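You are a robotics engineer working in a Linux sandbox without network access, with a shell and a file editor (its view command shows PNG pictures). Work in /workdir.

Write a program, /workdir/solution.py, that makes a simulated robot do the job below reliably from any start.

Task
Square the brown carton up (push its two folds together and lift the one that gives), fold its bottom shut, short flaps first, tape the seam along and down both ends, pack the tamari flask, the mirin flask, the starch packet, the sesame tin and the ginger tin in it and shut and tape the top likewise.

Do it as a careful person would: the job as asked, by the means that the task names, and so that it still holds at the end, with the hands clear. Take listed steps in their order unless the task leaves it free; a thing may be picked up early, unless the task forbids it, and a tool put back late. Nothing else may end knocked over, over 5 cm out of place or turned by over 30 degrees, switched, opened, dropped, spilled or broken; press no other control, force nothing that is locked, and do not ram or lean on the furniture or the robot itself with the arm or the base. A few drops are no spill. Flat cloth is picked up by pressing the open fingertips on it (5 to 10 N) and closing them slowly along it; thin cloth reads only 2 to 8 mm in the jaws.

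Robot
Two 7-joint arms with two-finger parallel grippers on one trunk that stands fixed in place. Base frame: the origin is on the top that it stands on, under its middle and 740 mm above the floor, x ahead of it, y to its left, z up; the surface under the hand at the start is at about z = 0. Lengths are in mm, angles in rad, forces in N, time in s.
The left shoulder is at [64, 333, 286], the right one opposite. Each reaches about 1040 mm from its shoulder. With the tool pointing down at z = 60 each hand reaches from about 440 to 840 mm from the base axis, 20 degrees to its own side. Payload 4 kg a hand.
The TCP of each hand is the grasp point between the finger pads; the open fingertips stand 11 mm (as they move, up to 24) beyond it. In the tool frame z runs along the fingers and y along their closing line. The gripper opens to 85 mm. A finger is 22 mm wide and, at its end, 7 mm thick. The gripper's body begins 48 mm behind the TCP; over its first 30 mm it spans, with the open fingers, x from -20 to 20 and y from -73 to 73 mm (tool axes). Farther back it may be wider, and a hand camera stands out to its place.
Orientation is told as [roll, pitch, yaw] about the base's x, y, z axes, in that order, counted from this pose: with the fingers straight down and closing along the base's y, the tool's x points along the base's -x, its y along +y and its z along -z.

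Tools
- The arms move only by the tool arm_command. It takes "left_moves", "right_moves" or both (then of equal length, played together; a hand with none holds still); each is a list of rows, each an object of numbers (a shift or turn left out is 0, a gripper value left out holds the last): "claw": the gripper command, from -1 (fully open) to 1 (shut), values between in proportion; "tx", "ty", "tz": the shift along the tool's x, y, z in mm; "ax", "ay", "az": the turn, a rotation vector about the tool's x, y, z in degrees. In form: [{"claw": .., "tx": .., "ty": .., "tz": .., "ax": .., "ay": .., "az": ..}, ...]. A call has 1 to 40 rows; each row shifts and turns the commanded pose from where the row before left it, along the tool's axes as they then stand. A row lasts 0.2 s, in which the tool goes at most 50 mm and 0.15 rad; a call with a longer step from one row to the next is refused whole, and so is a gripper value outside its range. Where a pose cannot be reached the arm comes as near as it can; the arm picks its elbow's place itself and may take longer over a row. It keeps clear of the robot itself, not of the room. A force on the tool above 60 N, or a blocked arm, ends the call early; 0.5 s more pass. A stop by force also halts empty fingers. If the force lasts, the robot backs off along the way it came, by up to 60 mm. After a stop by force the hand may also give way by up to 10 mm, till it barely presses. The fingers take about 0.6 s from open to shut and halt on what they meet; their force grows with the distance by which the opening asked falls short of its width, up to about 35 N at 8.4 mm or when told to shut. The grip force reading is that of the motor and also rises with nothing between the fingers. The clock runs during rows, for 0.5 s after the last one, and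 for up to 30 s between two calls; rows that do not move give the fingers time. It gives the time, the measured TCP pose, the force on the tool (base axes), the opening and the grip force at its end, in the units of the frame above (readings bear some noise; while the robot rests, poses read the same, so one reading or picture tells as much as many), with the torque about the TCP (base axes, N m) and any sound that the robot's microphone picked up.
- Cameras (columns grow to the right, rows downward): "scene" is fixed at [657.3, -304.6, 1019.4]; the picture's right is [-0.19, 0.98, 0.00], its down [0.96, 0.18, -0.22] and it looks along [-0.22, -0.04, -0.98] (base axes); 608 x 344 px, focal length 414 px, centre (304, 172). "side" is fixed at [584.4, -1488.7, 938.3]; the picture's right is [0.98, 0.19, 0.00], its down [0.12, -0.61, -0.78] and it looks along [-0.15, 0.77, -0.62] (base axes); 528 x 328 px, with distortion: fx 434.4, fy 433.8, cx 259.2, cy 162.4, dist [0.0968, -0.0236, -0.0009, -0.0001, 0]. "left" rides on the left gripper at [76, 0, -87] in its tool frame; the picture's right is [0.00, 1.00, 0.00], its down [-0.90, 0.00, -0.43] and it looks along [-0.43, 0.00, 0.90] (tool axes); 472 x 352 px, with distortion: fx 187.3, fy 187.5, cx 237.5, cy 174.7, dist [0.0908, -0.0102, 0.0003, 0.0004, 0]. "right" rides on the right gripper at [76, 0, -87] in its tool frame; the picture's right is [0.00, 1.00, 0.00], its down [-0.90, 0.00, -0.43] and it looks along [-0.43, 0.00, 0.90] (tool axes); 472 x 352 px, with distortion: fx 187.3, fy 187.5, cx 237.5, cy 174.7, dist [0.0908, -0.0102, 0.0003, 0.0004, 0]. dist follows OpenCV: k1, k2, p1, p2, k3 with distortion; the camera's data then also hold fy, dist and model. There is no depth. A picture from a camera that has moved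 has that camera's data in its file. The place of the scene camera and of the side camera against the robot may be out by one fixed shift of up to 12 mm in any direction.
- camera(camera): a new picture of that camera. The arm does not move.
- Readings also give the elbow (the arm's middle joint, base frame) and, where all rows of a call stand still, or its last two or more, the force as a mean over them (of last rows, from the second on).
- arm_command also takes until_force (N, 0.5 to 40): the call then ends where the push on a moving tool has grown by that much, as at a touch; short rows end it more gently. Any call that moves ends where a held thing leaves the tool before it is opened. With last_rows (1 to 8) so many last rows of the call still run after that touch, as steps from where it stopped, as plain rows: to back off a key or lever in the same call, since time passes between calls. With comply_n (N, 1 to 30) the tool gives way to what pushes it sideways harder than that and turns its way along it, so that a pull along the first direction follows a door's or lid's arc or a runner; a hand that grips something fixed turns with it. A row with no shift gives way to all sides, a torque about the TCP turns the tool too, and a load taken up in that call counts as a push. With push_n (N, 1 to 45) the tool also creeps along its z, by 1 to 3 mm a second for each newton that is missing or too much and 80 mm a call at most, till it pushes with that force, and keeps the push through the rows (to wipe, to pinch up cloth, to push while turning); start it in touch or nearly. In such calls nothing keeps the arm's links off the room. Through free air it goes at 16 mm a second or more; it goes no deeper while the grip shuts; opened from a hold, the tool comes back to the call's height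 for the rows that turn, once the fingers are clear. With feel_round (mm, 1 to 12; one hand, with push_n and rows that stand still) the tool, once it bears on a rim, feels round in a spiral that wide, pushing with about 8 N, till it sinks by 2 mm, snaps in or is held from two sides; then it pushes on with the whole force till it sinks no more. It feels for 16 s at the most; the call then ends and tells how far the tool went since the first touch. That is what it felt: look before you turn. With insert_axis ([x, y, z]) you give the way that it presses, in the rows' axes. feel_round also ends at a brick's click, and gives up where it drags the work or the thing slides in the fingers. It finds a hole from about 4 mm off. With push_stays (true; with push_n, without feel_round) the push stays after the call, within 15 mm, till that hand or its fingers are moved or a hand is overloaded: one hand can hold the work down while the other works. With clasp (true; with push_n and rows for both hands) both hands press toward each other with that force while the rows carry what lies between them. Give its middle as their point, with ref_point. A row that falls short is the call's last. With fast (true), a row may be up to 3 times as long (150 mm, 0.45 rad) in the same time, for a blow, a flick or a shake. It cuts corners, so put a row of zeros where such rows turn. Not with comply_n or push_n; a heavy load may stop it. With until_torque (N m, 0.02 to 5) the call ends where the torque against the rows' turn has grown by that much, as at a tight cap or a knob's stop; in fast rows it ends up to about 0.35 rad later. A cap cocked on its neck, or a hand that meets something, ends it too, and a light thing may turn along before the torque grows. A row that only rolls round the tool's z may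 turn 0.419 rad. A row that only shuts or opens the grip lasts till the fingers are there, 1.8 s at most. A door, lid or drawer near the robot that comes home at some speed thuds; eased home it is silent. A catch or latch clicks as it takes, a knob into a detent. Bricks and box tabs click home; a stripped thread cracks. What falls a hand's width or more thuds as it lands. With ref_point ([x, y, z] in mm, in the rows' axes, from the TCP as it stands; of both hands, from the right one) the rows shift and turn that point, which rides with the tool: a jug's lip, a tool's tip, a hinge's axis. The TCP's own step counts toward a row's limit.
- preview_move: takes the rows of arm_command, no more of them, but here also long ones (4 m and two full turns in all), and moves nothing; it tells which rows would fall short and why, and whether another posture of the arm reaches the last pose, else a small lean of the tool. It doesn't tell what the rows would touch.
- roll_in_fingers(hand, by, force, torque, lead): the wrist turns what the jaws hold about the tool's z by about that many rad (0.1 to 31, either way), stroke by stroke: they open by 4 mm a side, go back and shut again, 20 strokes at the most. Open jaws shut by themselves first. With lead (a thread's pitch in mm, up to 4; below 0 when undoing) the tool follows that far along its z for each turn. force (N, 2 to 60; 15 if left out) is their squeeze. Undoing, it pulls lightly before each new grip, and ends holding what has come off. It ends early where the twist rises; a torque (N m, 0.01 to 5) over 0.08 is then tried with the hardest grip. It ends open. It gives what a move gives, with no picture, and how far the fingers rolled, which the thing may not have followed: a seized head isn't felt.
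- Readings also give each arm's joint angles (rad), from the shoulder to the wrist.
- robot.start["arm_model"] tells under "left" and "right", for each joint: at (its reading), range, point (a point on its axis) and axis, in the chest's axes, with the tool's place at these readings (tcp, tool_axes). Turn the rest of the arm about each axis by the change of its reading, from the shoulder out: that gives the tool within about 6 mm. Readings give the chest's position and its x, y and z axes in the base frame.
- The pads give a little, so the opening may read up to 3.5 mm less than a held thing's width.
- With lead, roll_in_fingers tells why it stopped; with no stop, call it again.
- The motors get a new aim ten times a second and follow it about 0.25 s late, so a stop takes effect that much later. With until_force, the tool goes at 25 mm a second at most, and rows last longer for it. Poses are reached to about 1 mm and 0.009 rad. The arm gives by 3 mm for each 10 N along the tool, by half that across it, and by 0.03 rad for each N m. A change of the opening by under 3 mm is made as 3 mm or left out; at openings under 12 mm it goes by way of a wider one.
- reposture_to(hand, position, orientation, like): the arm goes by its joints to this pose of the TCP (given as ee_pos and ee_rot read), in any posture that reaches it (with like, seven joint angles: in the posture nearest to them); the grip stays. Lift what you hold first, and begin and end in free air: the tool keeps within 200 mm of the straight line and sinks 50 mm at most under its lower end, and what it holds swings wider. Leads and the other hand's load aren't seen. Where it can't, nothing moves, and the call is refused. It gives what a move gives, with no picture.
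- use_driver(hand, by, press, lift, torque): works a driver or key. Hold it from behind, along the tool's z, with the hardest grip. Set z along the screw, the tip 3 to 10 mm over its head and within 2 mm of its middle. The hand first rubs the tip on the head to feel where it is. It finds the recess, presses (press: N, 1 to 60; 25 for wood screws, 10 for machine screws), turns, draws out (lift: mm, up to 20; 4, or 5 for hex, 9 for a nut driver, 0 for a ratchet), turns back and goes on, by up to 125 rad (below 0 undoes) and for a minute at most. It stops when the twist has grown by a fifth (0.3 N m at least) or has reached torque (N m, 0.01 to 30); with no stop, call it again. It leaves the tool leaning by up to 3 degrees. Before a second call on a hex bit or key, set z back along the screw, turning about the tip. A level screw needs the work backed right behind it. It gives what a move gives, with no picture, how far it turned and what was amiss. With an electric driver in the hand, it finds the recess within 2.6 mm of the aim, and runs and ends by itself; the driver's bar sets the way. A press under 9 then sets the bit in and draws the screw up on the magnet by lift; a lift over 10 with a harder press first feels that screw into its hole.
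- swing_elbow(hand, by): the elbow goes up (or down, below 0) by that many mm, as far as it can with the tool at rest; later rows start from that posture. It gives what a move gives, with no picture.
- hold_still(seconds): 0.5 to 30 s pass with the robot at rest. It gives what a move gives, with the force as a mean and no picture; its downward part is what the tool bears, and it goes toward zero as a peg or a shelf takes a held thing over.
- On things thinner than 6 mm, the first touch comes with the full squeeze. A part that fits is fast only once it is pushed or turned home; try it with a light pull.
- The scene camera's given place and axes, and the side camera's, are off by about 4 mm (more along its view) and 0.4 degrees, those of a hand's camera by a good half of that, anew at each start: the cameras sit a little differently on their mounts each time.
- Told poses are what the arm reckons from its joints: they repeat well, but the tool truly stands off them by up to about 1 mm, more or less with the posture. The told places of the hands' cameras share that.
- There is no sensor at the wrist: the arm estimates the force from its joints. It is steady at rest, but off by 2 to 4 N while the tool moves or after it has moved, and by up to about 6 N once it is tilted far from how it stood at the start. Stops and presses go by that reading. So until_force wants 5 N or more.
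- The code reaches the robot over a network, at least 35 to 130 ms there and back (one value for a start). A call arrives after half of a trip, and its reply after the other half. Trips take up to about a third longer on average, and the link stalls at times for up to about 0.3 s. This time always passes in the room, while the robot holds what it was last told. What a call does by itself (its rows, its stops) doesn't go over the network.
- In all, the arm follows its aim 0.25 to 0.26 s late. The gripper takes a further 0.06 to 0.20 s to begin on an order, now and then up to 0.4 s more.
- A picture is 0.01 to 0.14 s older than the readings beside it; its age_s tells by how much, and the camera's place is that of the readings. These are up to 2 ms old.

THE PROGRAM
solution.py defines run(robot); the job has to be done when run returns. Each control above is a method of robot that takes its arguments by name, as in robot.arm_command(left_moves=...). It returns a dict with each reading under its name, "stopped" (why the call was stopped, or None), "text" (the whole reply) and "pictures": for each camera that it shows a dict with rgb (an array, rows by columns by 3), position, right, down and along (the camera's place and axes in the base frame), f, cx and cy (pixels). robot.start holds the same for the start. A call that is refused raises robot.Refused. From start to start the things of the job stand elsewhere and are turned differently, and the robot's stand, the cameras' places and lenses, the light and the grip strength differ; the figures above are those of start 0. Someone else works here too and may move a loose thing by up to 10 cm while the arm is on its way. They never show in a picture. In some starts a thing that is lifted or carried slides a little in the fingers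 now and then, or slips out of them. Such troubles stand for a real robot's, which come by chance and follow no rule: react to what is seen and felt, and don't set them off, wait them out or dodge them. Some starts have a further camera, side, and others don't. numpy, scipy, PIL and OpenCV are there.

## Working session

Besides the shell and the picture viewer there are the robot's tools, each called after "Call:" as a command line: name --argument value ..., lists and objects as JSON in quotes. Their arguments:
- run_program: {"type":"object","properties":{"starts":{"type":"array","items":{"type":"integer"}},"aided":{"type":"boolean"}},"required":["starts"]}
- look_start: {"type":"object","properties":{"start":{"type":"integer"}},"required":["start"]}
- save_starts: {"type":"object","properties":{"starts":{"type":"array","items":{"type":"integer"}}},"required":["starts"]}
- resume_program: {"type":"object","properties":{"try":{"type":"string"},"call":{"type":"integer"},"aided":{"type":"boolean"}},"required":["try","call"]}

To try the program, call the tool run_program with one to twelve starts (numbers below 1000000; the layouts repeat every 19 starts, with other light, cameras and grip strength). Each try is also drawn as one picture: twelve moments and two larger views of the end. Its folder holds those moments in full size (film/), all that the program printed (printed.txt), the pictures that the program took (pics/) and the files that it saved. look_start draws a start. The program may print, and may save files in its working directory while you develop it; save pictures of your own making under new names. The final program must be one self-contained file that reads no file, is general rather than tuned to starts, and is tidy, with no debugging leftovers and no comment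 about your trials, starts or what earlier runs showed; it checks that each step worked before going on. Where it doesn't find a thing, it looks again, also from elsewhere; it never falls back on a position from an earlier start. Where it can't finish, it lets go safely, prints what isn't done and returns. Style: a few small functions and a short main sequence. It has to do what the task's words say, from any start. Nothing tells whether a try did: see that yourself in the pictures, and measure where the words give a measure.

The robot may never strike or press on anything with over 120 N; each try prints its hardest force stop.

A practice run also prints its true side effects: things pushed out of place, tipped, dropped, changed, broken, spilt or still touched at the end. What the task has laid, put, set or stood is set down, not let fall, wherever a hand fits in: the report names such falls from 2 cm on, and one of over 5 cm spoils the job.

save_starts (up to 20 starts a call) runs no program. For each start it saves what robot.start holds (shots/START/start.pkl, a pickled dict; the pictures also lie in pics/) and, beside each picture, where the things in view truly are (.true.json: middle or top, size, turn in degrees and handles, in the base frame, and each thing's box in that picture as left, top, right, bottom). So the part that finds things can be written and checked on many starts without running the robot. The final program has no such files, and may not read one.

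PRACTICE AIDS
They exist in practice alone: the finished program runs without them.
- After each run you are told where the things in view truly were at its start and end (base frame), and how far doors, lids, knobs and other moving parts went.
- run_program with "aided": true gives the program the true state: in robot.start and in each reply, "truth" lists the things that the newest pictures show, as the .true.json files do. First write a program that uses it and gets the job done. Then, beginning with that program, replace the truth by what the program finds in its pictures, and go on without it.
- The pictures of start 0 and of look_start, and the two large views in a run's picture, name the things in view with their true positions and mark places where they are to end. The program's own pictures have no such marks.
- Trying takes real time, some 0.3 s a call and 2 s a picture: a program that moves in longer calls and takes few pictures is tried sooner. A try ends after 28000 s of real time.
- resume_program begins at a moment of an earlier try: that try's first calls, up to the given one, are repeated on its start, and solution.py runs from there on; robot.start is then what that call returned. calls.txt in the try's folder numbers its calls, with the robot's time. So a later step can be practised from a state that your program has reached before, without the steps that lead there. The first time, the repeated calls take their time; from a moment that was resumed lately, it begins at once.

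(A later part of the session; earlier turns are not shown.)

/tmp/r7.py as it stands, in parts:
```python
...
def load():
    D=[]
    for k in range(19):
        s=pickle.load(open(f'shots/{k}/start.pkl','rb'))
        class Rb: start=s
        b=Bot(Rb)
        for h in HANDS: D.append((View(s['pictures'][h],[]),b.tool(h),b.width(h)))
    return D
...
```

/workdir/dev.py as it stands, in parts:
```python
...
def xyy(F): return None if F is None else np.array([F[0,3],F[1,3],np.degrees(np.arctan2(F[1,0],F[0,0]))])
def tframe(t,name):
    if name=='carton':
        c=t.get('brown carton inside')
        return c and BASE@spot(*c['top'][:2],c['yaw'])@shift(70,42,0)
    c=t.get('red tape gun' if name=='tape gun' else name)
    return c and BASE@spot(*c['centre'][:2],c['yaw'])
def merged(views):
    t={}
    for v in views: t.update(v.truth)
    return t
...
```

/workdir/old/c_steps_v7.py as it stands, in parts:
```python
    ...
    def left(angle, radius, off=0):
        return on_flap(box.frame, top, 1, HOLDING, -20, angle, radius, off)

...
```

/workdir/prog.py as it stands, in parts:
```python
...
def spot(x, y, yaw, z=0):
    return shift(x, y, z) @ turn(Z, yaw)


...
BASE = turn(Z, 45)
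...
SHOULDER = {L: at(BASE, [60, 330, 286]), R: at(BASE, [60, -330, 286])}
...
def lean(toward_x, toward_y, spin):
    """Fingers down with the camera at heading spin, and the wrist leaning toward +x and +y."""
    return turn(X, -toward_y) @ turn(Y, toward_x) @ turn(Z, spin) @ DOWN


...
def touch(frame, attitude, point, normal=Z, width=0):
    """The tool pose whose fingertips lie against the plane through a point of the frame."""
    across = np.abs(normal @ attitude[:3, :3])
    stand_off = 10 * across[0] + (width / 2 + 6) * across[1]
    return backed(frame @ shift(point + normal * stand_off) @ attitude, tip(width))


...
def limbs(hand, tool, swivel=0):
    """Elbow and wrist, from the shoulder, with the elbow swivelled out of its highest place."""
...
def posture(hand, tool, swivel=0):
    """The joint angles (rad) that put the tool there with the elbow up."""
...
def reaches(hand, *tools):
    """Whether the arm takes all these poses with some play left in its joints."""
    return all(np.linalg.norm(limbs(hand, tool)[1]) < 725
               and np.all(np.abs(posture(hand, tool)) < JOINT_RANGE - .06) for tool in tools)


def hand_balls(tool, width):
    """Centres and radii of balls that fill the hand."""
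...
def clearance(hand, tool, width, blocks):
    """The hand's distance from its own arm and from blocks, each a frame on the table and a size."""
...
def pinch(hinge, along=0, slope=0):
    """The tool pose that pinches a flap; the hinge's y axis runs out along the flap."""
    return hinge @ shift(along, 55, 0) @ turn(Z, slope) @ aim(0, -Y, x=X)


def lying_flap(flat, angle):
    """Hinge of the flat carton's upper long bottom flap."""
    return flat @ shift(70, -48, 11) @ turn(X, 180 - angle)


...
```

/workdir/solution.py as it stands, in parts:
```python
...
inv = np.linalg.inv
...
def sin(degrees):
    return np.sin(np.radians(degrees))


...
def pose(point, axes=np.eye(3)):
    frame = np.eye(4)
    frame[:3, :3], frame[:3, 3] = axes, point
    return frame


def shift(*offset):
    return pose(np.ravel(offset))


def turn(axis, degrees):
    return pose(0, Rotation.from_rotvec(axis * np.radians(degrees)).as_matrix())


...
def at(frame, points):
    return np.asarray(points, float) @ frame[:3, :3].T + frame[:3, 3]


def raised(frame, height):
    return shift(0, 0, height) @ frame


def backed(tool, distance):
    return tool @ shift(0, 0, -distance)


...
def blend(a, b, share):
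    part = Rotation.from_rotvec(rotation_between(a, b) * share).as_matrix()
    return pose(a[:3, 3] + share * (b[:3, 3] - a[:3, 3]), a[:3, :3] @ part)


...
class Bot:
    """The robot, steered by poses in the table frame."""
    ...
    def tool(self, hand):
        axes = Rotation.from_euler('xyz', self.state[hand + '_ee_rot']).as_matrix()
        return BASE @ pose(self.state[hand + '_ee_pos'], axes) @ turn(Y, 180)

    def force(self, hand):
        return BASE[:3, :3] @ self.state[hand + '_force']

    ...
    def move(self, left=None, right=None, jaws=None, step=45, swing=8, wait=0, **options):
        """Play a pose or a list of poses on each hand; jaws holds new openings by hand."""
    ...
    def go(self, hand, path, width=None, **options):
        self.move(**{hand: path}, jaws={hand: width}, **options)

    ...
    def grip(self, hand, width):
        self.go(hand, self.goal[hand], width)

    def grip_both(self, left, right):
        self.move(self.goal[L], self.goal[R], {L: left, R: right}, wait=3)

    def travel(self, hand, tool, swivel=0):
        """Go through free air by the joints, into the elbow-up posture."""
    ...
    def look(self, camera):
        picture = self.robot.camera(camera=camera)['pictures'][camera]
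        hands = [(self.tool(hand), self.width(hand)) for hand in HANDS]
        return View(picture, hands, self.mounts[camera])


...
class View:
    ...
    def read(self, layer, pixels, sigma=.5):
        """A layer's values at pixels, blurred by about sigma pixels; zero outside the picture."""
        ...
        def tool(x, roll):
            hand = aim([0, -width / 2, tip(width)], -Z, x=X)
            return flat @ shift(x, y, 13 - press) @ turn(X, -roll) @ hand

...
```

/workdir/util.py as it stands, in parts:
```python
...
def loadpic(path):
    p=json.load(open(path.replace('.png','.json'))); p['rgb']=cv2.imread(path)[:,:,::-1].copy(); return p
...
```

View /workdir/runs/083_start243/film.png

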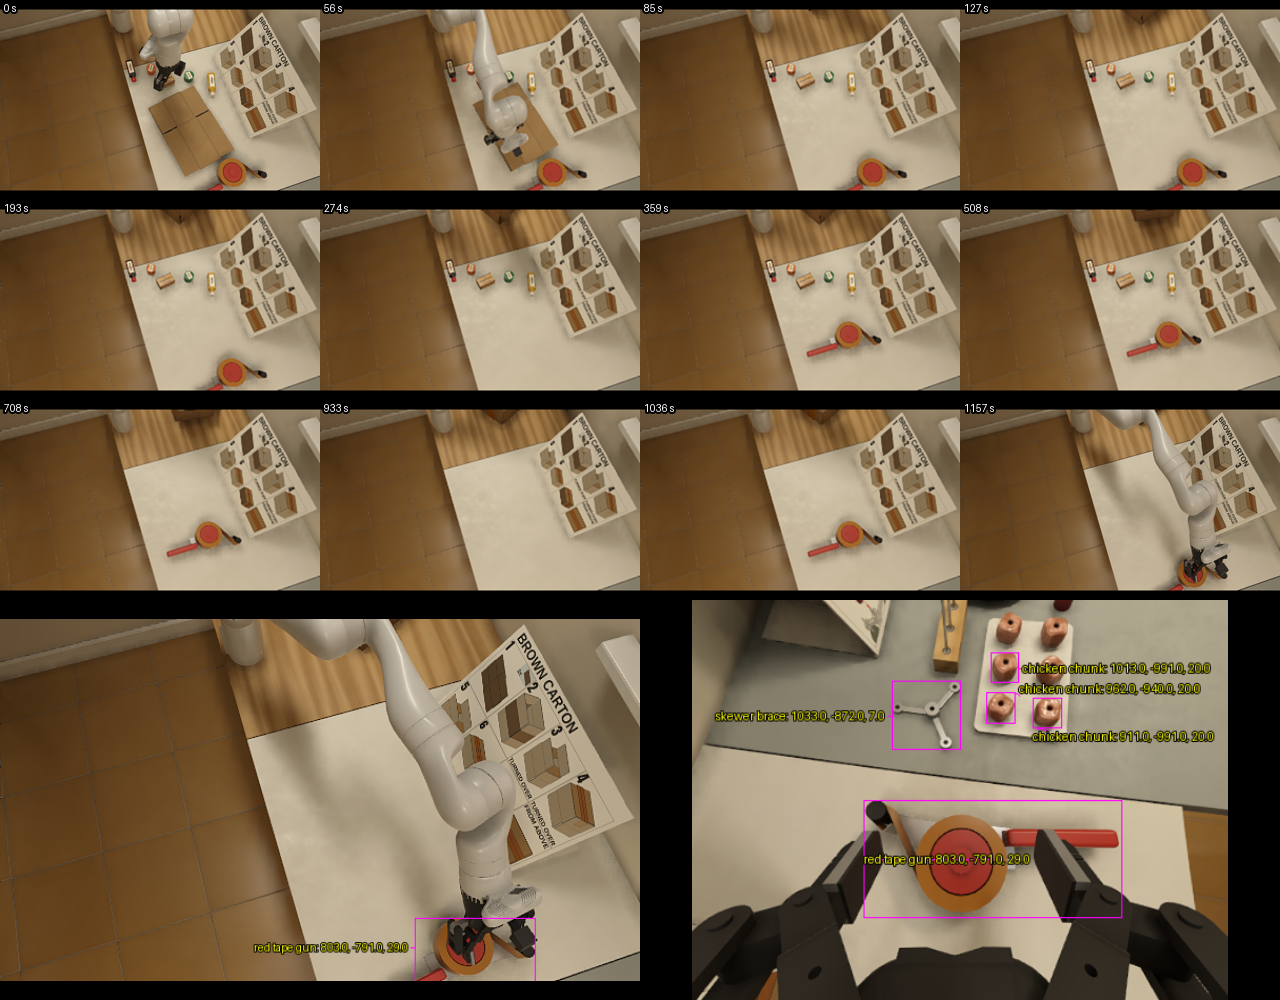

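```bash
cd /workdir; ls runs | head -20 | tr '\n' ' '; echo; for r in runs/011* runs/012* runs/013*; do echo == $r; wc -l $r/solution.py; done; cat runs/013*/solution.py | head -70; cat runs/013*/printed.txt | cut -c1-200 | head -40; cat /tmp/head.py
```

```text
002_start1 003_start1 004_start1 005_start1 006_start1 007_start9 008_start7 009_start7 010_start7 011_start9 012_start9 013_start9 014_start1 015_start1 016_start1 017_start1 018_start1 019_start1 020_start1 021_start1 
== runs/011_start9
17 runs/011_start9/solution.py
== runs/012_start9
15 runs/012_start9/solution.py
== runs/013_start9
16 runs/013_start9/solution.py
import sys; sys.path.insert(0,'/workdir')
from lib import *
def finger(p,d,lean,cam=1):
    """closed fingers; leading tip edge at p, pushing along horizontal d, leaning back"""
    d=unit(d); a=np.radians(lean)
    return aim(p,d*np.sin(a)-Z*np.cos(a),x=d)@shift(-11,0,-24)@turn(Z,0 if cam>0 else 180)
def run(robot):
    b=Bot(robot); C=pose([440,-467,0])@turn(Z,-39)@shift(70,42,0)
    L=lambda x,z=3: C@finger([x,0,z],X,10)
    R=lambda x,z=0: C@finger([x,0,z],-X,0,-1)
    def st(tag): b.show(tag,F=C); b.pic('side',tag); b.carton(C)
    b.move(L(-178,60),R(178,60),step=20)
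    b.move(L(-178),R(178),step=10,wait=3); st('a')
    for x in (168,163,158,153,148,143,138):
        b.move(L(-x,3),R(x,-(168-x)*.2),step=3,wait=2); st(f'x{x}')
        if b.r['stopped']: break
[25] a: L p[-192.6   -0.    25.6] e0.9/0.4 F[-0.4  1.8  4. ] w0.0 R p[189.5   1.9  26.8] e3.4/0.4 F[0.8 2.4 5.6] w0.0  
   carton [-69.2  -0.1   2. ] [200.0, 96.0, 4.0] yaw -39.0 tilt 0  bbf=0 btf=0 bw=178 fbf=0 lbf=0 ltf=0 lw=2 rbf=-0
[27] x168: L p[-184.8   -0.1   25.4] e2.0/0.6 F[-5.9  2.5  4.8] w0.0 R p[180.7  -0.3  23.6] e1.8/0.4 F[4.2 0.5 0.1] w0.0  
   carton [-70.6   0.    2. ] [200.0, 96.0, 4.0] yaw -39.0 tilt 0  bbf=0 btf=0 bw=178 ftf=0 lbf=0 ltf=0 lw=2 rbf=-0
[28] x163: L p[-184.1   -0.7   25.4] e6.2/0.9 F[-14.1   4.7   7.7] w0.0 R p[180.9  -1.1  26.8] e7.9/1.1 F[12.2  0.5  1. ] w0.0  
   carton [-69.9  -0.8   3. ] [200.0, 96.0, 4.0] yaw -39.0 tilt 0  bbf=0 btf=0 bw=178 fbf=0 lbf=0 ltf=0 lw=2 rbf=-0
[30] x158: L p[-182.6   -2.7   25.4] e10.0/1.5 F[-22.6   5.9  11. ] w0.0 R p[181.5  -2.3  27.7] e13.9/1.9 F[21.7 -0.7  0.3] w0.0  
   carton [-68.7  -2.3   3. ] [200.0, 96.0, 4.0] yaw -39.0 tilt 1  bbf=0 btf=0 bw=178 fbf=0 lbf=0 ltf=0 lw=2 rbf=-0
[32] x153: L p[-182.2   -3.9   25.8] e14.7/2.0 F[-29.9   6.2  13.1] w0.0 R p[181.5  -2.9  30.1] e19.9/2.7 F[28.6 -1.3 -0.5] w0.0  
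   carton [-68.8  -3.7   3. ] [200.0, 96.0, 4.0] yaw -39.0 tilt 1  bbf=0 btf=0 bw=178 fbf=0 lbf=0 ltf=0 lw=2 rbf=-0
[33] x148: L p[-181.8   -4.2   26. ] e19.3/2.9 F[-30.3   3.6  13.8] w0.0 R p[181.5  -2.2  29.8] e24.6/3.6 F[30.5 -1.1  2. ] w0.0  
   carton [-68.8  -3.7   3. ] [200.0, 96.0, 4.0] yaw -39.0 tilt 1  bbf=0 btf=0 bw=178 fbf=0 lbf=0 ltf=0 lw=2 rbf=-0
[34] x143: L p[-181.7   -4.2   26. ] e24.1/3.0 F[-31.    2.3  13.7] w0.0 R p[181.4  -1.1  29.1] e29.2/4.3 F[30.2  0.   3. ] w0.0  
   carton [-68.   -3.1   3. ] [200.0, 96.0, 4.0] yaw -38.0 tilt 1  bbf=0 btf=0 bw=178 ftf=0 lbf=0 ltf=0 lw=2 rbf=-0
[35] SHORT: L p[ 377.  -367.3   26. ] e0.0/0.0 F[-22.6  21.1  13.7] w0.0 R p[ 661.2 -593.1   28.9] e0.0/0.0 F[ 23.8 -18.7   3. ] w0.0  ['left hand out of reach, approached as far as the arm can: row 1
[[1.17, 1.5, -0.29, 0.04, 0.36, 1.51, -0.49], [-0.38, 1.03, 0.08, 1.08, -0.07, 0.94, -0.23]]
Traceback (most recent call last):
  File "solution.py", line 15, in run
    b.move(L(-x,3),R(x,-(168-x)*.2),step=3,wait=2); st(f'x{x}')
    ~~~~~~^^^^^^^^^^^^^^^^^^^^^^^^^^^^^^^^^^^^^^^^
  File "/workdir/lib.py", line 108, in move
    s.show('SHORT'); print([s.q(h).round(2).tolist() for h in seq]); raise RuntimeError('short')
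                                                                     ^^^^^^^^^^^^^^^^^^^^^^^^^^^
RuntimeError: short
import sys; sys.path.insert(0,'/workdir')
import dev, prog as P, numpy as np, cv2
from prog import *
def state(bot,tag,cam='right',save=False):
    v=bot.look(cam); t=v.truth; T=dev.tbox(t,bot.box); B=bot.box.frame
    g=t.get('red tape gun'); s=''
    if g and T:
        c,k=at(inv(T.frame)@BASE,[g['centre'],g['handles'][0]]); d=c-k; a=np.degrees(np.arctan2(-d[2],d[0]))+9.8
        r=c-bot.box.top*Z+142*np.array([cos(a),0,-sin(a)])-50.5*np.array([sin(a),0,cos(a)]); s=f'r{r.round()} a{a:.0f}'
    print(tag,'box',T and dev.xyy(inv(B)@T.frame)[:2].round(),s,'FR',(bot.force(R)@B[:3,:3]+3*Z)[::2].round(),'FL',(bot.force(L)@B[:3,:3])[::2].round(),f'w{bot.width(R):.0f}',*[l[7:] for l in bot.state['text'].split('\n') if l.startswith('heard')])
    if save: cv2.imwrite(f'x_{tag}.png',v.picture['rgb'][:,:,::-1])
```

```bash
cd /workdir; python -c "
import cv2,numpy as np
a=cv2.imread('start0/pics/000_side.png'); b=cv2.imread('runs/083_start242/pics/000_side.png')
cv2.imwrite('v/a.png',np.hstack([cv2.resize(x,None,fx=1.4,fy=1.4) for x in (a,b)]))"; grep -n "unfold\|stand_carton\|take_carton\|square_up" runs/081_start228/log.txt | cut -c1-200; ls -d runs/081*
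```

```text
2:#1 2s square_up:818 L[240. 220. 380.] e0 F[-0.6  0.3  0.2] w85.0 
3:#2 13s square_up:819 L[-30. 270. 401.] e0 F[-0.5 -0.1  0.1] w85.0 
21:#21 56s take_carton:769 R[796. -56. 170.] e0 F[-1.6  0.4  0.8] w27.7 
22:#22 60s take_carton:770 R[ 815. -108.  131.] e0 F[ 2.2  2.8 -0.6] w27.7 
23:#23 61s take_carton:771 R[ 815. -109.   61.] e1 F[-0.1  3.3 -1.3] w27.7 
24:#24 63s take_carton:772 R[823. -70.  38.] e0 F[ 1.5  2.1 -1.9] w27.7 
25:#25 64s take_carton:773 R[823. -70.  38.] e1 F[ 1.6  2.3 -1.6] w3.5 
26:#26 66s stand_carton:786 R[834. -24. 311.] e1 F[-0.9 -0.1  0.9] w3.5 
27:#27 69s stand_carton:788 R[ 680. -120.  310.] e0 F[-1.5  1.3 -2.1] w3.5 
28:#28 73s stand_carton:788 R[490.  20. 310.] e0 F[-1.5  1.2  0.1] w3.5 
29:#29 77s stand_carton:788 R[330. 150. 310.] e0 F[-1.8  0.9 -1.9] w3.5 
30:#30 79s stand_carton:789 R[277. 165. 278.] e0 F[-3.8  0.1  0.8] w3.5 
31:#31 80s stand_carton:790 R[277. 165. 218.] e1 F[-0.   1.1  0.1] w3.5 
32:#32 82s stand_carton:792 R[277. 165. 218.] e0 F[-0.   1.1  1.1] w12.9 
33:#33 82s stand_carton:793 R[277. 165. 218.] e0 F[0.1 1.1 1.1] w12.9 
34:#34 84s stand_carton:794 R[277. 165. 218.] e0 F[0.1 1.  1.1] w3.5 
35:#35 85s unfold:804 L[-30. 270. 400.] e1 F[ 0.2 -1.3  1. ] w19.5 
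36:#36 88s unfold:805 L[226. 224. 283.] e0 F[-0.1  0.1 -0.3] w19.5 
37:#37 89s unfold:806 L[225. 224. 224.] e1 F[-1.1  0.4  1. ] w19.5 
38:#38 90s unfold:807 L[225. 224. 224.] e1 F[-3.   1.8  0.2] w3.5 
39:#39 97s unfold:808 L[208.  95. 224.] e0 F[-1.7 -0.  -0.9] w3.5 R[292. 293. 218.] e1 F[0.7 0.1 4.1] w3.5 
40:#40 99s unfold:809 L[176. 138. 224.] e0 F[-1.9 -1.5  0.4] w3.5 R[325. 251. 218.] e1 F[0.4 3.7 5.4] w3.5 
41:#41 103s unfold:810 L[220.  47. 223.] e1 F[-2.5 -0.8  0.6] w3.5 R[335. 194. 218.] e1 F[0.3 2.4 4.5] w3.5 
42:#42 105s unfold:813 L[221.  47. 224.] e1 F[-0.8  1.  -1. ] w19.9 R[335. 193. 217.] e1 F[-1.3  1.3  2.6] w19.9 
43:#43 106s unfold:814 L[217.  45. 294.] e0 F[-0.6  0.1 -0.3] w19.9 R[363. 210. 279.] e0 F[-2.3  0.3  0.8] w19.9 
runs/081_start228
runs/081_start229
runs/081_start230
runs/081_start231
runs/081_start232
runs/081_start233
runs/081_start234
runs/081_start235
runs/081_start236
runs/081_start237
```

View /workdir/v/a.png

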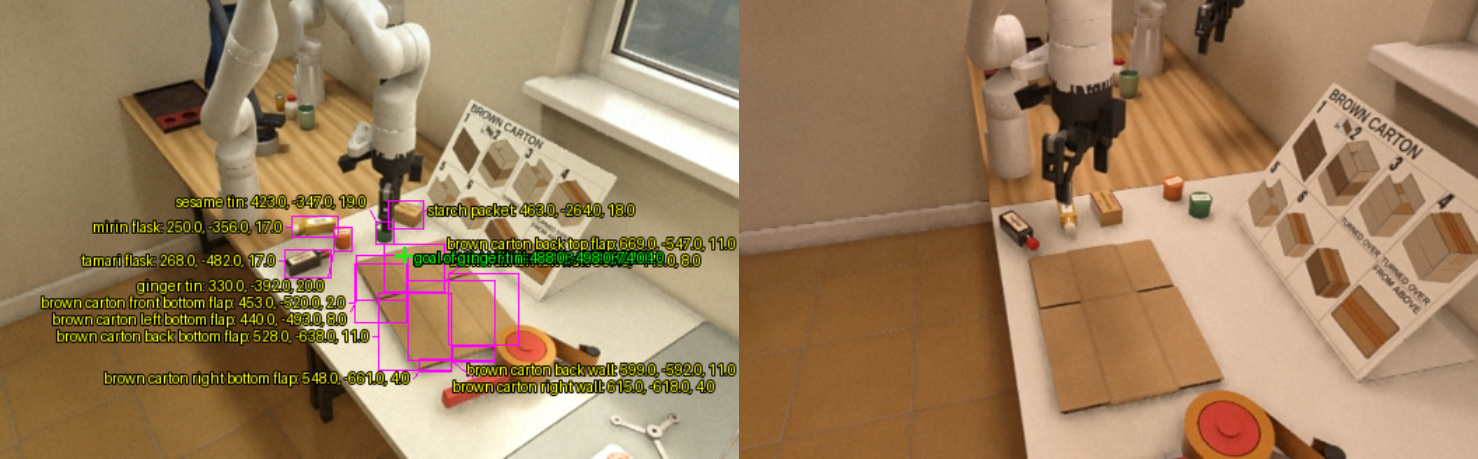

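```bash
cd /workdir; sed -n 27,31p runs/081_start228/calls.txt; cat > /tmp/r1.py <<'EOF'
import sys; sys.path.insert(0,'/workdir')
from prog import *
np.set_printoptions(precision=2,suppress=True,linewidth=200)
def fing(flat,x,z,side,l,spin):
    return touch(flat, lean(side*l,0,spin), [x,0,z], side*X)
for c,yaw in (((200,200),-45),((220,220),-45),((200,230),-60),((220,240),-75),((200,160),-20),((200,180),-30),((200,150),0)):
    flat=spot(*c,yaw)
    print(c,yaw,'lay',[a for a in (30,45,60,75) if reaches(R,pinch(lying_flap(flat,a)))],
      'R',[(l,s) for l in (-10,0,10) for s in (0,90,180,270) if reaches(R,fing(flat,170,2,1,l,s),fing(flat,30,140,1,l,s))],
      'L',[(l,s) for l in (-10,0,10) for s in (0,90,180,270) if reaches(L,fing(flat,-170,2,-1,l,s))])
EOF
python /tmp/r1.py
```

```text
27 69.1 s reposture_to
28 72.9 s reposture_to
29 77.1 s reposture_to
30 79.1 s reposture_to
31 80.5 s arm_command
(200, 200) -45 lay [30, 45, 60, 75] R [(-10, 0), (-10, 90), (-10, 180), (-10, 270), (0, 0), (0, 90), (0, 180), (0, 270)] L [(-10, 0), (-10, 90), (-10, 180), (-10, 270), (0, 0), (0, 90), (0, 180), (0, 270)]
(220, 220) -45 lay [30, 45, 60, 75] R [(-10, 0), (-10, 90), (-10, 180), (-10, 270), (0, 0), (0, 90), (0, 180), (0, 270), (10, 0), (10, 90), (10, 180), (10, 270)] L [(-10, 0), (-10, 90), (-10, 180), (-10, 270), (0, 0), (0, 90), (0, 180), (0, 270), (10, 0), (10, 90), (10, 180), (10, 270)]
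(200, 230) -60 lay [30, 45, 60, 75] R [(-10, 0), (-10, 90), (-10, 180), (-10, 270), (0, 0), (0, 90), (0, 180), (0, 270)] L [(-10, 0), (-10, 90), (-10, 180), (-10, 270), (0, 0), (0, 90), (0, 180), (0, 270), (10, 0), (10, 90), (10, 180), (10, 270)]
(220, 240) -75 lay [30, 45, 60, 75] R [(-10, 90), (-10, 180), (-10, 270), (0, 90), (0, 270)] L [(-10, 0), (-10, 90), (-10, 180), (-10, 270), (0, 0), (0, 90), (0, 180), (10, 0), (10, 90), (10, 180), (10, 270)]
(200, 160) -20 lay [] R [(-10, 0), (-10, 90), (-10, 180), (-10, 270), (0, 0), (0, 90), (0, 180), (10, 0), (10, 90), (10, 180)] L [(-10, 0), (-10, 90), (-10, 270)]
(200, 180) -30 lay [] R [(-10, 0), (-10, 90), (-10, 180), (-10, 270), (0, 0), (0, 90), (0, 180), (0, 270), (10, 0), (10, 90), (10, 180), (10, 270)] L [(-10, 0), (-10, 90), (-10, 180), (-10, 270)]
(200, 150) 0 lay [] R [(-10, 0), (-10, 90), (-10, 180), (-10, 270), (0, 0), (0, 90), (0, 180), (10, 0), (10, 90), (10, 180), (10, 270)] L [(-10, 0), (-10, 90), (-10, 180), (-10, 270)]
```

```bash
cd /workdir; cat /tmp/head.py - > solution.py <<'EOF'
FLAT=spot(220,220,-45)
def rep(bot,tag,save=False):
    v=bot.look('side'); t=dict(v.truth); 
    if 'brown carton left wall' not in t and 'brown carton back wall' not in t and 'brown carton right wall' not in t: t.update(bot.look(L).truth)
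    A=FLAT[:3,:3]
    print(tag,[f"{n[13:]}={x['now']}" for n,x in t.items() if n.endswith('wall')][:1],'L',at(inv(FLAT)@bot.tool(L),[0,0,24]).round(),(bot.force(L)@A).round(),'R',at(inv(FLAT)@bot.tool(R),[0,0,24]).round(),(bot.force(R)@A).round())
    if save:
        for c in HANDS: cv2.imwrite(f'x_{tag}_{c}.png',bot.look(c).picture['rgb'][:,:,::-1])
def main(robot):
    bot=Bot(robot); bot.mounts['side']=0; bot.carrying='carton'; grasp=pinch(np.eye(4))
    hang=spot(200,160,-45,255)@turn(X,90); lying=lying_flap(FLAT,32)
    bot.travel(R,hang@grasp)
    bot.go(R,[pose(blend(lying,hang,r)[:3,3],blend(lying,hang,s)[:3,:3])@grasp for r,s in ((.8,.6),(.4,.25),(.15,.03))])
    bot.go(R,lying@grasp,step=8); bot.carrying=None
    bot.grip(R,25); bot.go(R,[backed(bot.goal[R],40),raised(backed(bot.goal[R],60),150)],step=20)
    bot.grip_both(0,0)
    def fing(x,z,side): return touch(flat, lean(side*5,0,90-90*side), [x,0,z], side*X)
    flat=FLAT
    bot.travel(R,fing(170,150,1)); bot.travel(L,fing(-170,150,-1))
    t=dev.merged([bot.look(h) for h in HANDS]); flat=dev.tframe(t,'carton'); print(dev.xyy(flat)); rep(bot,'top',True)
    bot.move(fing(-180,30,-1),fing(180,30,1)); bot.move(fing(-180,2,-1),fing(180,2,1),step=8,wait=2); rep(bot,'down')
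    for d in (2,6,10):
        bot.move(fing(-170+d,2,-1),fing(170-d,2,1),step=3,wait=3); rep(bot,f'd{d}')
    for z in (10,25):
        bot.move(fing(-170+d,2,-1),fing(170-d,z,1),step=3,wait=3); rep(bot,f'z{z}')
    for d in (14,18,22,26):
        bot.move(fing(-170+d,2,-1),fing(170-d,z,1),step=2,wait=3); rep(bot,f'd{d}',d==26)
def run(robot): dev.RUN.append('081_start228'); dev.go(robot,main)
EOF
```

```text
(no output)
```

Call:
resume_program --try "081_start228" --call 29 --aided true

```text
start 228: the program ran to its end; ended at 126 s after 36 calls; force stops 0; side effects: carton is still touched; carton right is still touched; carton left is still touched; picture: runs/084_start228/film.png
truly, at the start (base frame, mm): brown carton middle [523.0, -475.0, 2.0], turned -57.0 degrees; tamari flask middle [268.0, -482.0, 17.0], turned 43.0 degrees; brown carton inside top [488.0, -498.0, 74.0], turned -57.0 degrees; mirin flask middle [250.0, -356.0, 17.0], turned -156.0 degrees; starch packet middle [463.0, -264.0, 18.0], turned 158.0 degrees; sesame tin middle [423.0, -347.0, 19.0], turned 56.0 degrees; ginger tin middle [330.0, -392.0, 20.0], turned -159.0 degrees; brown carton back bottom flap middle [528.0, -638.0, 11.0], turned to 0.0 degrees (shut 90.0, open 0.0); brown carton front bottom flap middle [453.0, -520.0, 2.0], turned to 0.0 degrees (shut 90.0, open 0.0); brown carton left bottom flap middle [440.0, -493.0, 8.0], turned to 0.0 degrees (shut 90.0, open 0.0); brown carton right bottom flap middle [548.0, -661.0, 4.0], turned to -0.0 degrees (shut 90.0, open 0.0); brown carton back wall middle [599.0, -592.0, 11.0], turned to 178.0 degrees (shut 90.0, open 0.0); brown carton left wall middle [507.0, -449.0, 8.0], turned to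 2.0 degrees (shut 90.0, open 0.0); brown carton right wall middle [615.0, -618.0, 4.0], turned to 2.0 degrees (shut 90.0, open 0.0); brown carton back top flap middle [669.0, -547.0, 11.0], turned to 0.0 degrees (shut 90.0, open 0.0); brown carton left top flap middle [574.0, -406.0, 8.0], turned to 0.0 degrees (shut 90.0, open 0.0)
truly, at the end (base frame, mm): brown carton middle [309.0, 71.0, 2.0], turned -91.0 degrees; tamari flask middle [268.0, -482.0, 17.0], turned 43.0 degrees; brown carton inside top [267.0, 72.0, 73.0], turned -91.0 degrees; mirin flask middle [250.0, -356.0, 17.0], turned -156.0 degrees; starch packet middle [463.0, -264.0, 18.0], turned 158.0 degrees; sesame tin middle [423.0, -347.0, 19.0], turned 56.0 degrees; ginger tin middle [330.0, -392.0, 20.0], turned -159.0 degrees; brown carton left wall middle [310.0, 103.0, 19.0], turned to 10.9 degrees (shut 90.0, open 0.0); brown carton right wall middle [307.0, -98.0, 15.0], turned to 10.9 degrees (shut 90.0, open 0.0); brown carton back wall middle [307.0, -66.0, 32.0], turned to 169.1 degrees (shut 90.0, open 0.0); brown carton left bottom flap middle [230.0, 104.0, 19.0], turned to -0.0 degrees (shut 90.0, open 0.0); brown carton left top flap middle [390.0, 102.0, 19.0], turned to -0.1 degrees (shut 90.0, open 0.0); brown carton right top flap middle [386.0, -99.0, 15.0], turned to 0.4 degrees (shut 90.0, open 0.0); brown carton right bottom flap middle [227.0, -96.0, 15.0], turned to 0.1 degrees (shut 90.0, open 0.0); brown carton back bottom flap middle [227.0, -65.0, 49.0], turned to -28.2 degrees (shut 90.0, open 0.0); brown carton back top flap middle [391.0, -67.0, 32.0], turned to -0.0 degrees (shut 90.0, open 0.0)
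truly, parts that move: brown carton back bottom flap turns from 90 (shut) to 0 (open) degrees: 0 at the start, -60.2 to 0.4 on the way, -28.2 at the end; brown carton front bottom flap turns from 90 (shut) to 0 (open) degrees: 0 at the start, 0 to 0.1 on the way, 0 at the end; brown carton left bottom flap turns from 90 (shut) to 0 (open) degrees: 0 at the start, 0 to 0 on the way, -0 at the end; brown carton right bottom flap turns from 90 (shut) to 0 (open) degrees: -0 at the start, -0 to 0.1 on the way, 0.1 at the end; brown carton back wall turns from 90 (shut) to 0 (open) degrees: 178 at the start, 169.1 to 178 on the way, 169.1 at the end; brown carton left wall turns from 90 (shut) to 0 (open) degrees: 2 at the start, 2 to 10.9 on the way, 10.9 at the end; brown carton right wall turns from 90 (shut) to 0 (open) degrees: 2 at the start, 2 to 10.9 on the way, 10.9 at the end; brown carton back top flap turns from 90 (shut) to 0 (open) degrees: 0 at the start, 0 to 0 on the way, -0 at the end
[219.9 222.7 -45. ]
top ['left wall=2.0'] L [-180.   -0.  149.] [ 0. -0.  1.] R [180.  -0. 150.] [-1.  0.  1.]
down ['left wall=2.0'] L [-192.    2.    2.] [-1. -1.  0.] R [188.   1.   2.] [-3. -1.  1.]
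d2 ['left wall=2.0'] L [-183.    2.    2.] [-8. -0.  1.] R [179.   1.   1.] [ 5. -0.  2.]
d6 ['left wall=2.0'] L [-183.    1.    2.] [-19.   1.   4.] R [179.   1.   1.] [12. -1.  3.]
d10 ['left wall=2.0'] L [-183.    1.    2.] [-24.   0.   6.] R [179.   0.   1.] [22.  0.  5.]
z10 ['left wall=2.0'] L [-183.    1.    2.] [-25.   0.   6.] R [178.  -1.   8.] [20. -1.  0.]
z25 ['left wall=2.0'] L [-183.    1.    2.] [-24.  -0.   6.] R [178.  -1.  23.] [20.  1.  1.]
d14 ['left wall=2.0'] L [-182.    1.    2.] [-33.   3.   6.] R [178.  -2.  23.] [29. -0.  1.]
d18 ['left wall=2.0'] L [-182.    0.    2.] [-40.   3.   8.] R [178.  -3.  23.] [38. -0.  2.]
d22 ['left wall=2.0'] L [-182.   -0.    2.] [-49.   3.   9.] R [178.  -4.  22.] [46. -0.  2.]
d26 ['left wall=10.9'] L [-182.   -1.    2.] [-56.   4.   9.] R [177.  -5.  23.] [54. -2.  6.]
done
```

```bash
cd /workdir; grep -n "camera" runs/084_start228/calls.txt | head -3; python - <<'EOF'
s=open('solution.py').read()
i=s.index("def main"); 
s=s[:i]+'''def main(robot):
    bot=Bot(robot); bot.mounts['side']=0
    flat=FLAT@shift(-2,2,0)
    def fing(x,z,side,l): return touch(flat, lean(side*l,0,90-90*side), [x,0,z-10*sin(l)], side*X)
    def corner():
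        t=bot.look('side').truth
        if not any(n.endswith('wall') for n in t): t=bot.look(L).truth
        return [min(x['now'],180-x['now']) for n,x in t.items() if n.endswith('wall')][0]
    for zl,zr,l in ((4,9,9),(4,7,9),(5.5,9,9),(4,11,9),(3,6,0)):
        bot.move(fing(-180,60,-1,l),fing(180,60,1,l)); bot.move(fing(-176,zl,-1,l),fing(176,zr,1,l),step=12,wait=2); out=[]
        for d,up in ((3,0),(3,15),(6,15),(10,15),(14,15),(18,15),(22,15)):
            bot.move(fing(-170+d,zl,-1,l),fing(170-d,zr+up,1,l),step=3,wait=3); c=corner(); out.append((round(float((bot.force(R)@FLAT[:3,:3])[0])),c))
            if c>5: break
        print(zl,zr,l,out)
        bot.move(fing(-170+2,zl,-1,l),fing(170-2,zr,1,l),step=3,wait=1)
        bot.move(fing(-176,zl,-1,l),fing(176,zr,1,l),step=3,wait=1); c=corner()
        bot.move(fing(-176,80,-1,l),fing(176,80,1,l)); bot.go(R,fing(40,80,1,0)); bot.go(R,fing(40,10,1,0),step=15,wait=2); bot.go(R,fing(40,80,1,0)); print('  after',c,corner())
def run(robot): dev.RUN.append('081_start228'); dev.go(robot,main)
'''
open('solution.py','w').write(s)
EOF
tail -n 40 runs/084_start228/calls.txt | head -16
```

```text
6:6 28.2 s camera
8:8 31.3 s camera
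10:10 38.5 s camera
26 66.5 s arm_command
27 69.1 s reposture_to
28 72.9 s reposture_to
29 77.1 s reposture_to
30 78.8 s reposture_to
31 83.6 s arm_command
32 85.3 s arm_command
33 86.5 s arm_command
34 89.3 s arm_command
35 91.5 s arm_command
36 100.5 s reposture_to
37 104.0 s reposture_to
38 104.2 s camera
39 104.4 s camera
40 104.5 s camera
41 104.7 s camera
```

Call:
resume_program --try "084_start228" --call 37 --aided true

```text
start 228: the program ran to its end; ended at 104 s after 1 calls; force stops 1, the hardest at 60 N; side effects: none; picture: runs/085_start228/film.png
truly, at the start (base frame, mm): brown carton middle [523.0, -475.0, 2.0], turned -57.0 degrees; tamari flask middle [268.0, -482.0, 17.0], turned 43.0 degrees; brown carton inside top [488.0, -498.0, 74.0], turned -57.0 degrees; mirin flask middle [250.0, -356.0, 17.0], turned -156.0 degrees; starch packet middle [463.0, -264.0, 18.0], turned 158.0 degrees; sesame tin middle [423.0, -347.0, 19.0], turned 56.0 degrees; ginger tin middle [330.0, -392.0, 20.0], turned -159.0 degrees; brown carton back bottom flap middle [528.0, -638.0, 11.0], turned to 0.0 degrees (shut 90.0, open 0.0); brown carton front bottom flap middle [453.0, -520.0, 2.0], turned to 0.0 degrees (shut 90.0, open 0.0); brown carton left bottom flap middle [440.0, -493.0, 8.0], turned to 0.0 degrees (shut 90.0, open 0.0); brown carton right bottom flap middle [548.0, -661.0, 4.0], turned to -0.0 degrees (shut 90.0, open 0.0); brown carton back wall middle [599.0, -592.0, 11.0], turned to 178.0 degrees (shut 90.0, open 0.0); brown carton left wall middle [507.0, -449.0, 8.0], turned to 2.0 degrees (shut 90.0, open 0.0); brown carton right wall middle [615.0, -618.0, 4.0], turned to 2.0 degrees (shut 90.0, open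 0.0); brown carton back top flap middle [669.0, -547.0, 11.0], turned to 0.0 degrees (shut 90.0, open 0.0); brown carton left top flap middle [574.0, -406.0, 8.0], turned to 0.0 degrees (shut 90.0, open 0.0)
truly, at the end (base frame, mm): brown carton middle [313.0, 72.0, 2.0], turned -90.0 degrees; tamari flask middle [268.0, -482.0, 17.0], turned 43.0 degrees; brown carton inside top [271.0, 72.0, 74.0], turned -90.0 degrees; mirin flask middle [250.0, -356.0, 17.0], turned -156.0 degrees; starch packet middle [463.0, -264.0, 18.0], turned 158.0 degrees; sesame tin middle [423.0, -347.0, 19.0], turned 56.0 degrees; ginger tin middle [330.0, -392.0, 20.0], turned -159.0 degrees; brown carton left wall middle [313.0, 102.0, 8.0], turned to 2.0 degrees (shut 90.0, open 0.0); brown carton right wall middle [313.0, -98.0, 4.0], turned to 2.0 degrees (shut 90.0, open 0.0); brown carton left bottom flap middle [233.0, 102.0, 8.0], turned to 0.0 degrees (shut 90.0, open 0.0); brown carton back wall middle [313.0, -68.0, 11.0], turned to 178.0 degrees (shut 90.0, open 0.0); brown carton left top flap middle [393.0, 102.0, 8.0], turned to -0.1 degrees (shut 90.0, open 0.0); brown carton right top flap middle [393.0, -98.0, 4.0], turned to 0.4 degrees (shut 90.0, open 0.0); brown carton right bottom flap middle [233.0, -98.0, 4.0], turned to 0.1 degrees (shut 90.0, open 0.0); brown carton back bottom flap middle [233.0, -68.0, 28.0], turned to -28.4 degrees (shut 90.0, open 0.0); brown carton back top flap middle [397.0, -68.0, 11.0], turned to -0.0 degrees (shut 90.0, open 0.0)
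truly, parts that move: brown carton back bottom flap turns from 90 (shut) to 0 (open) degrees: 0 at the start, -31.8 to 0 on the way, -28.4 at the end; brown carton front bottom flap turns from 90 (shut) to 0 (open) degrees: 0 at the start, 0 to 0.1 on the way, 0.1 at the end; brown carton left bottom flap turns from 90 (shut) to 0 (open) degrees: 0 at the start, 0 to 0 on the way, 0 at the end; brown carton right bottom flap turns from 90 (shut) to 0 (open) degrees: -0 at the start, -0 to 0.1 on the way, 0.1 at the end; brown carton back wall turns from 90 (shut) to 0 (open) degrees: 178 at the start, 174.9 to 178 on the way, 178 at the end; brown carton left wall turns from 90 (shut) to 0 (open) degrees: 2 at the start, 2 to 5.1 on the way, 2 at the end; brown carton right wall turns from 90 (shut) to 0 (open) degrees: 2 at the start, 2 to 5.1 on the way, 2 at the end; brown carton back top flap turns from 90 (shut) to 0 (open) degrees: 0 at the start, 0 to 0 on the way, -0 at the end
#1  stopped in row 3 (left hand): the force on the tool passed its limit at 60 N (the readings are from after the stop); the commanded pose is now the measured one
TROUBLE stopped in row 3 (left hand): the force on the tool passed its limit at 60 N (the readings are from after the stop); the commanded pose is now the measured one ['move:256']
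```

```bash
cd /workdir; cat runs/085_start228/log.txt | cut -c1-200; tail -3 runs/085_start228/calls.txt; python -c "
import cv2,numpy as np
a=[cv2.imread('runs/084_start228/x_%s.png'%n) for n in ('top_left','top_right','d26_left','d26_right')]
cv2.imwrite('v/a.png',np.vstack([np.hstack(a[:2]),np.hstack(a[2:])]))"; head -12 runs/084_start228/log.txt | cut -c1-160
```

```text
#1 104s  L[ 85. 356. 100.] e0 F[-1.3  0.4 -0.6] w5.1 R[356.  88. 100.] e0 F[-1.6  3.1 -0.6] w0.0 stopped in row 3 (left hand): the force on the tool passed its limit at 60 N (the readings are from aft
TROUBLE  stopped in row 3 (left hand): the force on the tool passed its limit at 60 N (the readings are from after the stop); the commanded pose is now the measured one
TROUBLE stopped in row 3 (left hand): the force on the tool passed its limit at 60 N (the readings are from after the stop); the commanded pose is now the measured one ['move:256']
36 99.2 s reposture_to
37 102.8 s reposture_to
38 104.1 s arm_command
#1 79s  R[199. 160. 310.] e0 F[-2.5 -0.4 -0.5] w3.5 
#2 84s  R[198. 107.  78.] e1 F[ 0.7  2.5 -1.2] w3.5 
#3 85s  R[203. 104.  41.] e1 F[-0.5  2.6  0.9] w3.5 
#4 86s  R[203. 103.  41.] e1 F[-0.4  2.1 -0.9] w25.0 
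#5 89s  R[167.  67. 222.] e1 F[ 1.3  1.8 -0.8] w25.0 
#6 92s  L[-30. 270. 400.] e0 F[ 0.1 -1.3  1. ] w0.0 R[166.  67. 222.] e1 F[ 1.1  1.7 -0.5] w0.0 
#7 100s  R[349.  91. 174.] e0 F[-0.2  0.8  0.9] w0.0 
#8 104s  L[ 91. 349. 173.] e0 F[-0.1 -0.1  1. ] w0.0 
#14 106s  L[ 84. 359.  54.] e0 F[1.1 0.4 0.5] w0.0 R[356.  87.  54.] e1 F[-0.4  0.8  0.4] w0.0 
#15 108s  L[ 84. 359.  26.] e0 F[-1.1 -0.1  0.2] w0.0 R[355.  87.  26.] e1 F[-2.2  1.5  1.2] w0.0 
#17 110s  L[ 90. 352.  26.] e3 F[-6.1  5.8  0.9] w0.0 R[349.  93.  25.] e3 F[ 3.3 -3.8  1.7] w0.0 
#19 112s  L[ 90. 351.  26.] e6 F[-12.9  13.7   4.1] w0.0 R[348.  93.  25.] e7 F[ 7.9 -8.9  2.8] w0.0 
```

View /workdir/v/a.png

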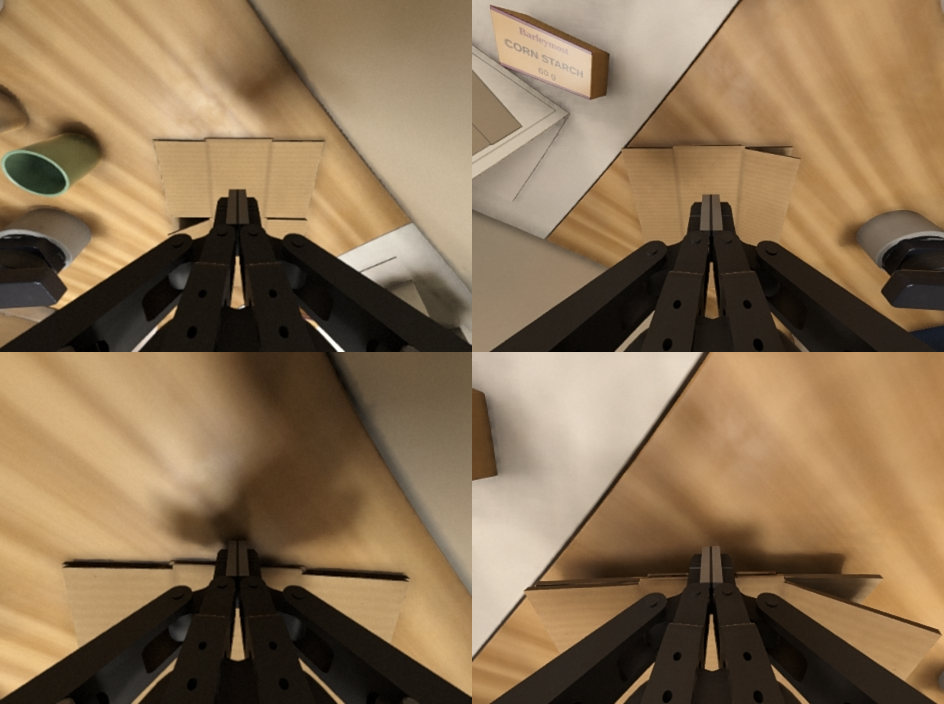

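```bash
cd /workdir; python - <<'EOF'
from prog import *
import pickle
np.set_printoptions(precision=2,suppress=True,linewidth=200)
for r in ('084_start228','085_start228'):
    import os
    if not os.path.exists(f'runs/{r}/end.state'): print(r,'none'); continue
    s=pickle.load(open(f'runs/{r}/end.state','rb'))
    print(r, s['left_joint angles'], at(BASE,s['left_elbow']), s['right_joint angles'], at(BASE,s['right_elbow'])); print(s['text'][-500:])
FLAT=spot(220,220,-45)
for l in (5,9):
  for z in (150,60,4):
    t=touch(FLAT, lean(-l,0,180), [-180,0,z], -X); print(l,z,posture(L,t),np.linalg.norm(limbs(L,t)[1]), limbs(L,t)[0]+SHOULDER[L], hand_balls(t,0)[0][:,1].max(), clearance(L,t,0,[]))
EOF
```

```text
084_start228 [0.511, 0.557, 0.03, 2.377, -0.257, 0.206, -1.833] [ 21.85 341.46 643.  ] [0.539, 0.489, 0.042, 2.358, -0.202, 0.302, -1.897] [329.51   0.   657.1 ]
: [-1.7, -53.5, 6.4]
right_mean force: [-1.44, -53.49, 5.76]
right_wrist_torque: [-1.06, -0.19, 0.01]
right_gripper_width: 0.0
right_grip_force: 15.3
right_joint angles: [0.539, 0.489, 0.042, 2.358, -0.202, 0.302, -1.897]
right_elbow: [233.0, -233.0, 657.1]
left joints allow a turn about the tool's z of: [6.283, -2.269]
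right joints allow a turn about the tool's z of: [2.269, -6.283]
chest position: [-0.1, -0.2, 285.8]
chest axes: [[1.0, 0.0, 0.0002], [0.0, 1.0, 0.0001], [-0.0002, -0.0001, 1.0]]
085_start228 [0.328, 0.307, -0.035, 2.365, -0.291, 0.436, -1.669] [-79.13 336.51 687.1 ] [0.321, 0.319, -0.037, 2.349, -0.3, 0.452, -1.655] [339.48 -75.02 685.  ]
37, 2.349, -0.3, 0.452, -1.655]
right_elbow: [187.0, -293.1, 685.0]
left joints allow a turn about the tool's z of: [6.283, -2.443]
right joints allow a turn about the tool's z of: [2.443, -6.283]
chest position: [-0.1, -0.2, 285.8]
chest axes: [[1.0, 0.0, 0.0], [0.0, 1.0, -0.0001], [0.0, 0.0001, 1.0]]
stops so far: 1, the hardest at 60 N
stopped in row 3 (left hand): the force on the tool passed its limit at 60 N (the readings are from after the stop); the commanded pose is now the measured one
5 150 [ 0.42  0.12 -0.    2.23 -0.12  0.76 -1.9 ] 337.3491272200229 [-142.67  294.44  703.81] 422.99444568338396 141.59730397419057
5 60 [ 0.42  0.36  0.    2.37 -0.21  0.39 -1.79] 294.3166072826531 [-52.53 329.33 679.98] 422.99444568338396 112.42043818059679
5 4 [ 0.42  0.55 -0.    2.42 -0.51  0.16 -1.48] 279.0786916792068 [ 13.43 354.85 645.48] 422.99444568338396 101.23846733222399
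9 150 [ 0.34  0.11 -0.    2.26 -0.22  0.73 -1.74] 328.82179594322383 [-148.81  296.03  704.4 ] 432.34121678618123 136.63811433536412
9 60 [ 0.34  0.36  0.    2.4  -0.43  0.36 -1.51] 285.3978020034803 [-58.04 339.7  680.33] 432.34121678618123 105.91604031879928
9 4 [ 0.34  0.55  0.    2.45 -1.02  0.17 -0.9 ] 270.24447514999514 [  8.24 371.58 644.33] 432.34121678618123 94.80476150681216
```

```bash
cd /workdir; ls runs/084_start228/pics | head -12 | tr '\n' ' '; python - <<'EOF'
from prog import *
import json,glob,util
np.set_printoptions(precision=1,suppress=True,linewidth=200)
f=sorted(glob.glob('runs/084_start228/pics/*left.json'))[1]; print(f); j=json.load(open(f)); print({k:v for k,v in j.items() if k not in('truth',)})
EOF
grep -n "def " util.py
```

```text
052_left.json 052_left.png 053_right.json 053_right.png 054_side.json 054_side.png 055_left.json 055_left.png 056_right.json 056_right.png 060_side.json 060_side.png runs/084_start228/pics/055_left.json
{'position': [310.9, 266.3, 254.1], 'right': [1.0, 0.0014, -0.0006], 'down': [0.0014, -0.8616, 0.5077], 'along': [0.0002, -0.5077, -0.8616], 'f': 187.3, 'cx': 237.5, 'cy': 174.7, 'fy': 187.5, 'dist': [0.0908, -0.0102, 0.0003, 0.0004, 0], 'model': 'radial', 'age_s': 0.049}
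2:def start(s): return pickle.load(open(f'/workdir/shots/{s}/start.pkl','rb'))
3:def truth(s):
10:def project(p,P):
21:def ortho(p,x0,x1,y0,y1,z=0,res=2):
26:def loadpic(path):
28:def rect(p,T,x0,x1,y0,y1,res=1,z=0):
35:def grid(im,x0,x1,y0,y1,res,step=20):
45:def pk(path): return pickle.load(open(path,'rb'))
46:def ray(p,uv):
50:def onz(p,uv,z):
```

```bash
cd /workdir; python - <<'EOF'
from prog import *
import json,glob,util
np.set_printoptions(precision=1,suppress=True,linewidth=200)
p=util.loadpic('runs/084_start228/pics/055_left.png')
for n,uv in (('wall',(330,140)),('wall',(413,222)),('wall',(262,50)),('mug',(85,150)),('white corner',(413,224)),('leaflet',(396,258))): print(n,at(BASE,util.onz(p,uv,0)))
# older left lookout pictures
im=[cv2.imread(f) for f in ('runs/084_start228/pics/055_left.png','runs/084_start228/pics/052_left.png')]
print(sorted(glob.glob('runs/085_start228/film/*'))[-3:])
EOF
```

```text
wall [[188.6 432.8   0. ]]
wall [[415.5 448.6   0. ]]
wall [[ 43.6 434.    0. ]]
mug [[-41.1 179.8   0. ]]
white corner [[420.2 446.8   0. ]]
leaflet [[489.4 388.4   0. ]]
['runs/085_start228/film/09_99s.png', 'runs/085_start228/film/10_104s.png', 'runs/085_start228/film/11_104s.png']
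```

View /workdir/runs/084_start228/pics/054_side.png

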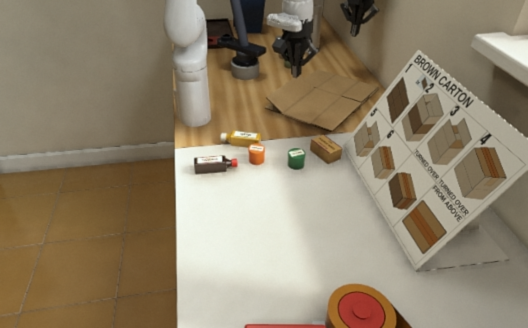

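```bash
cd /workdir; python - <<'EOF'
s=open('solution.py').read()
s=s.replace("lean(side*l,0,90-90*side), [x,0,z-10*sin(l)]","lean(side*l,0,0), [x,0,z-10*sin(l)]")
s=s.replace("    for zl,zr,l in","    bot.travel(L,fing(-170,170,-1,0))\n    for zl,zr,l in")
open('solution.py','w').write(s)
EOF
```

```text
(no output)
```

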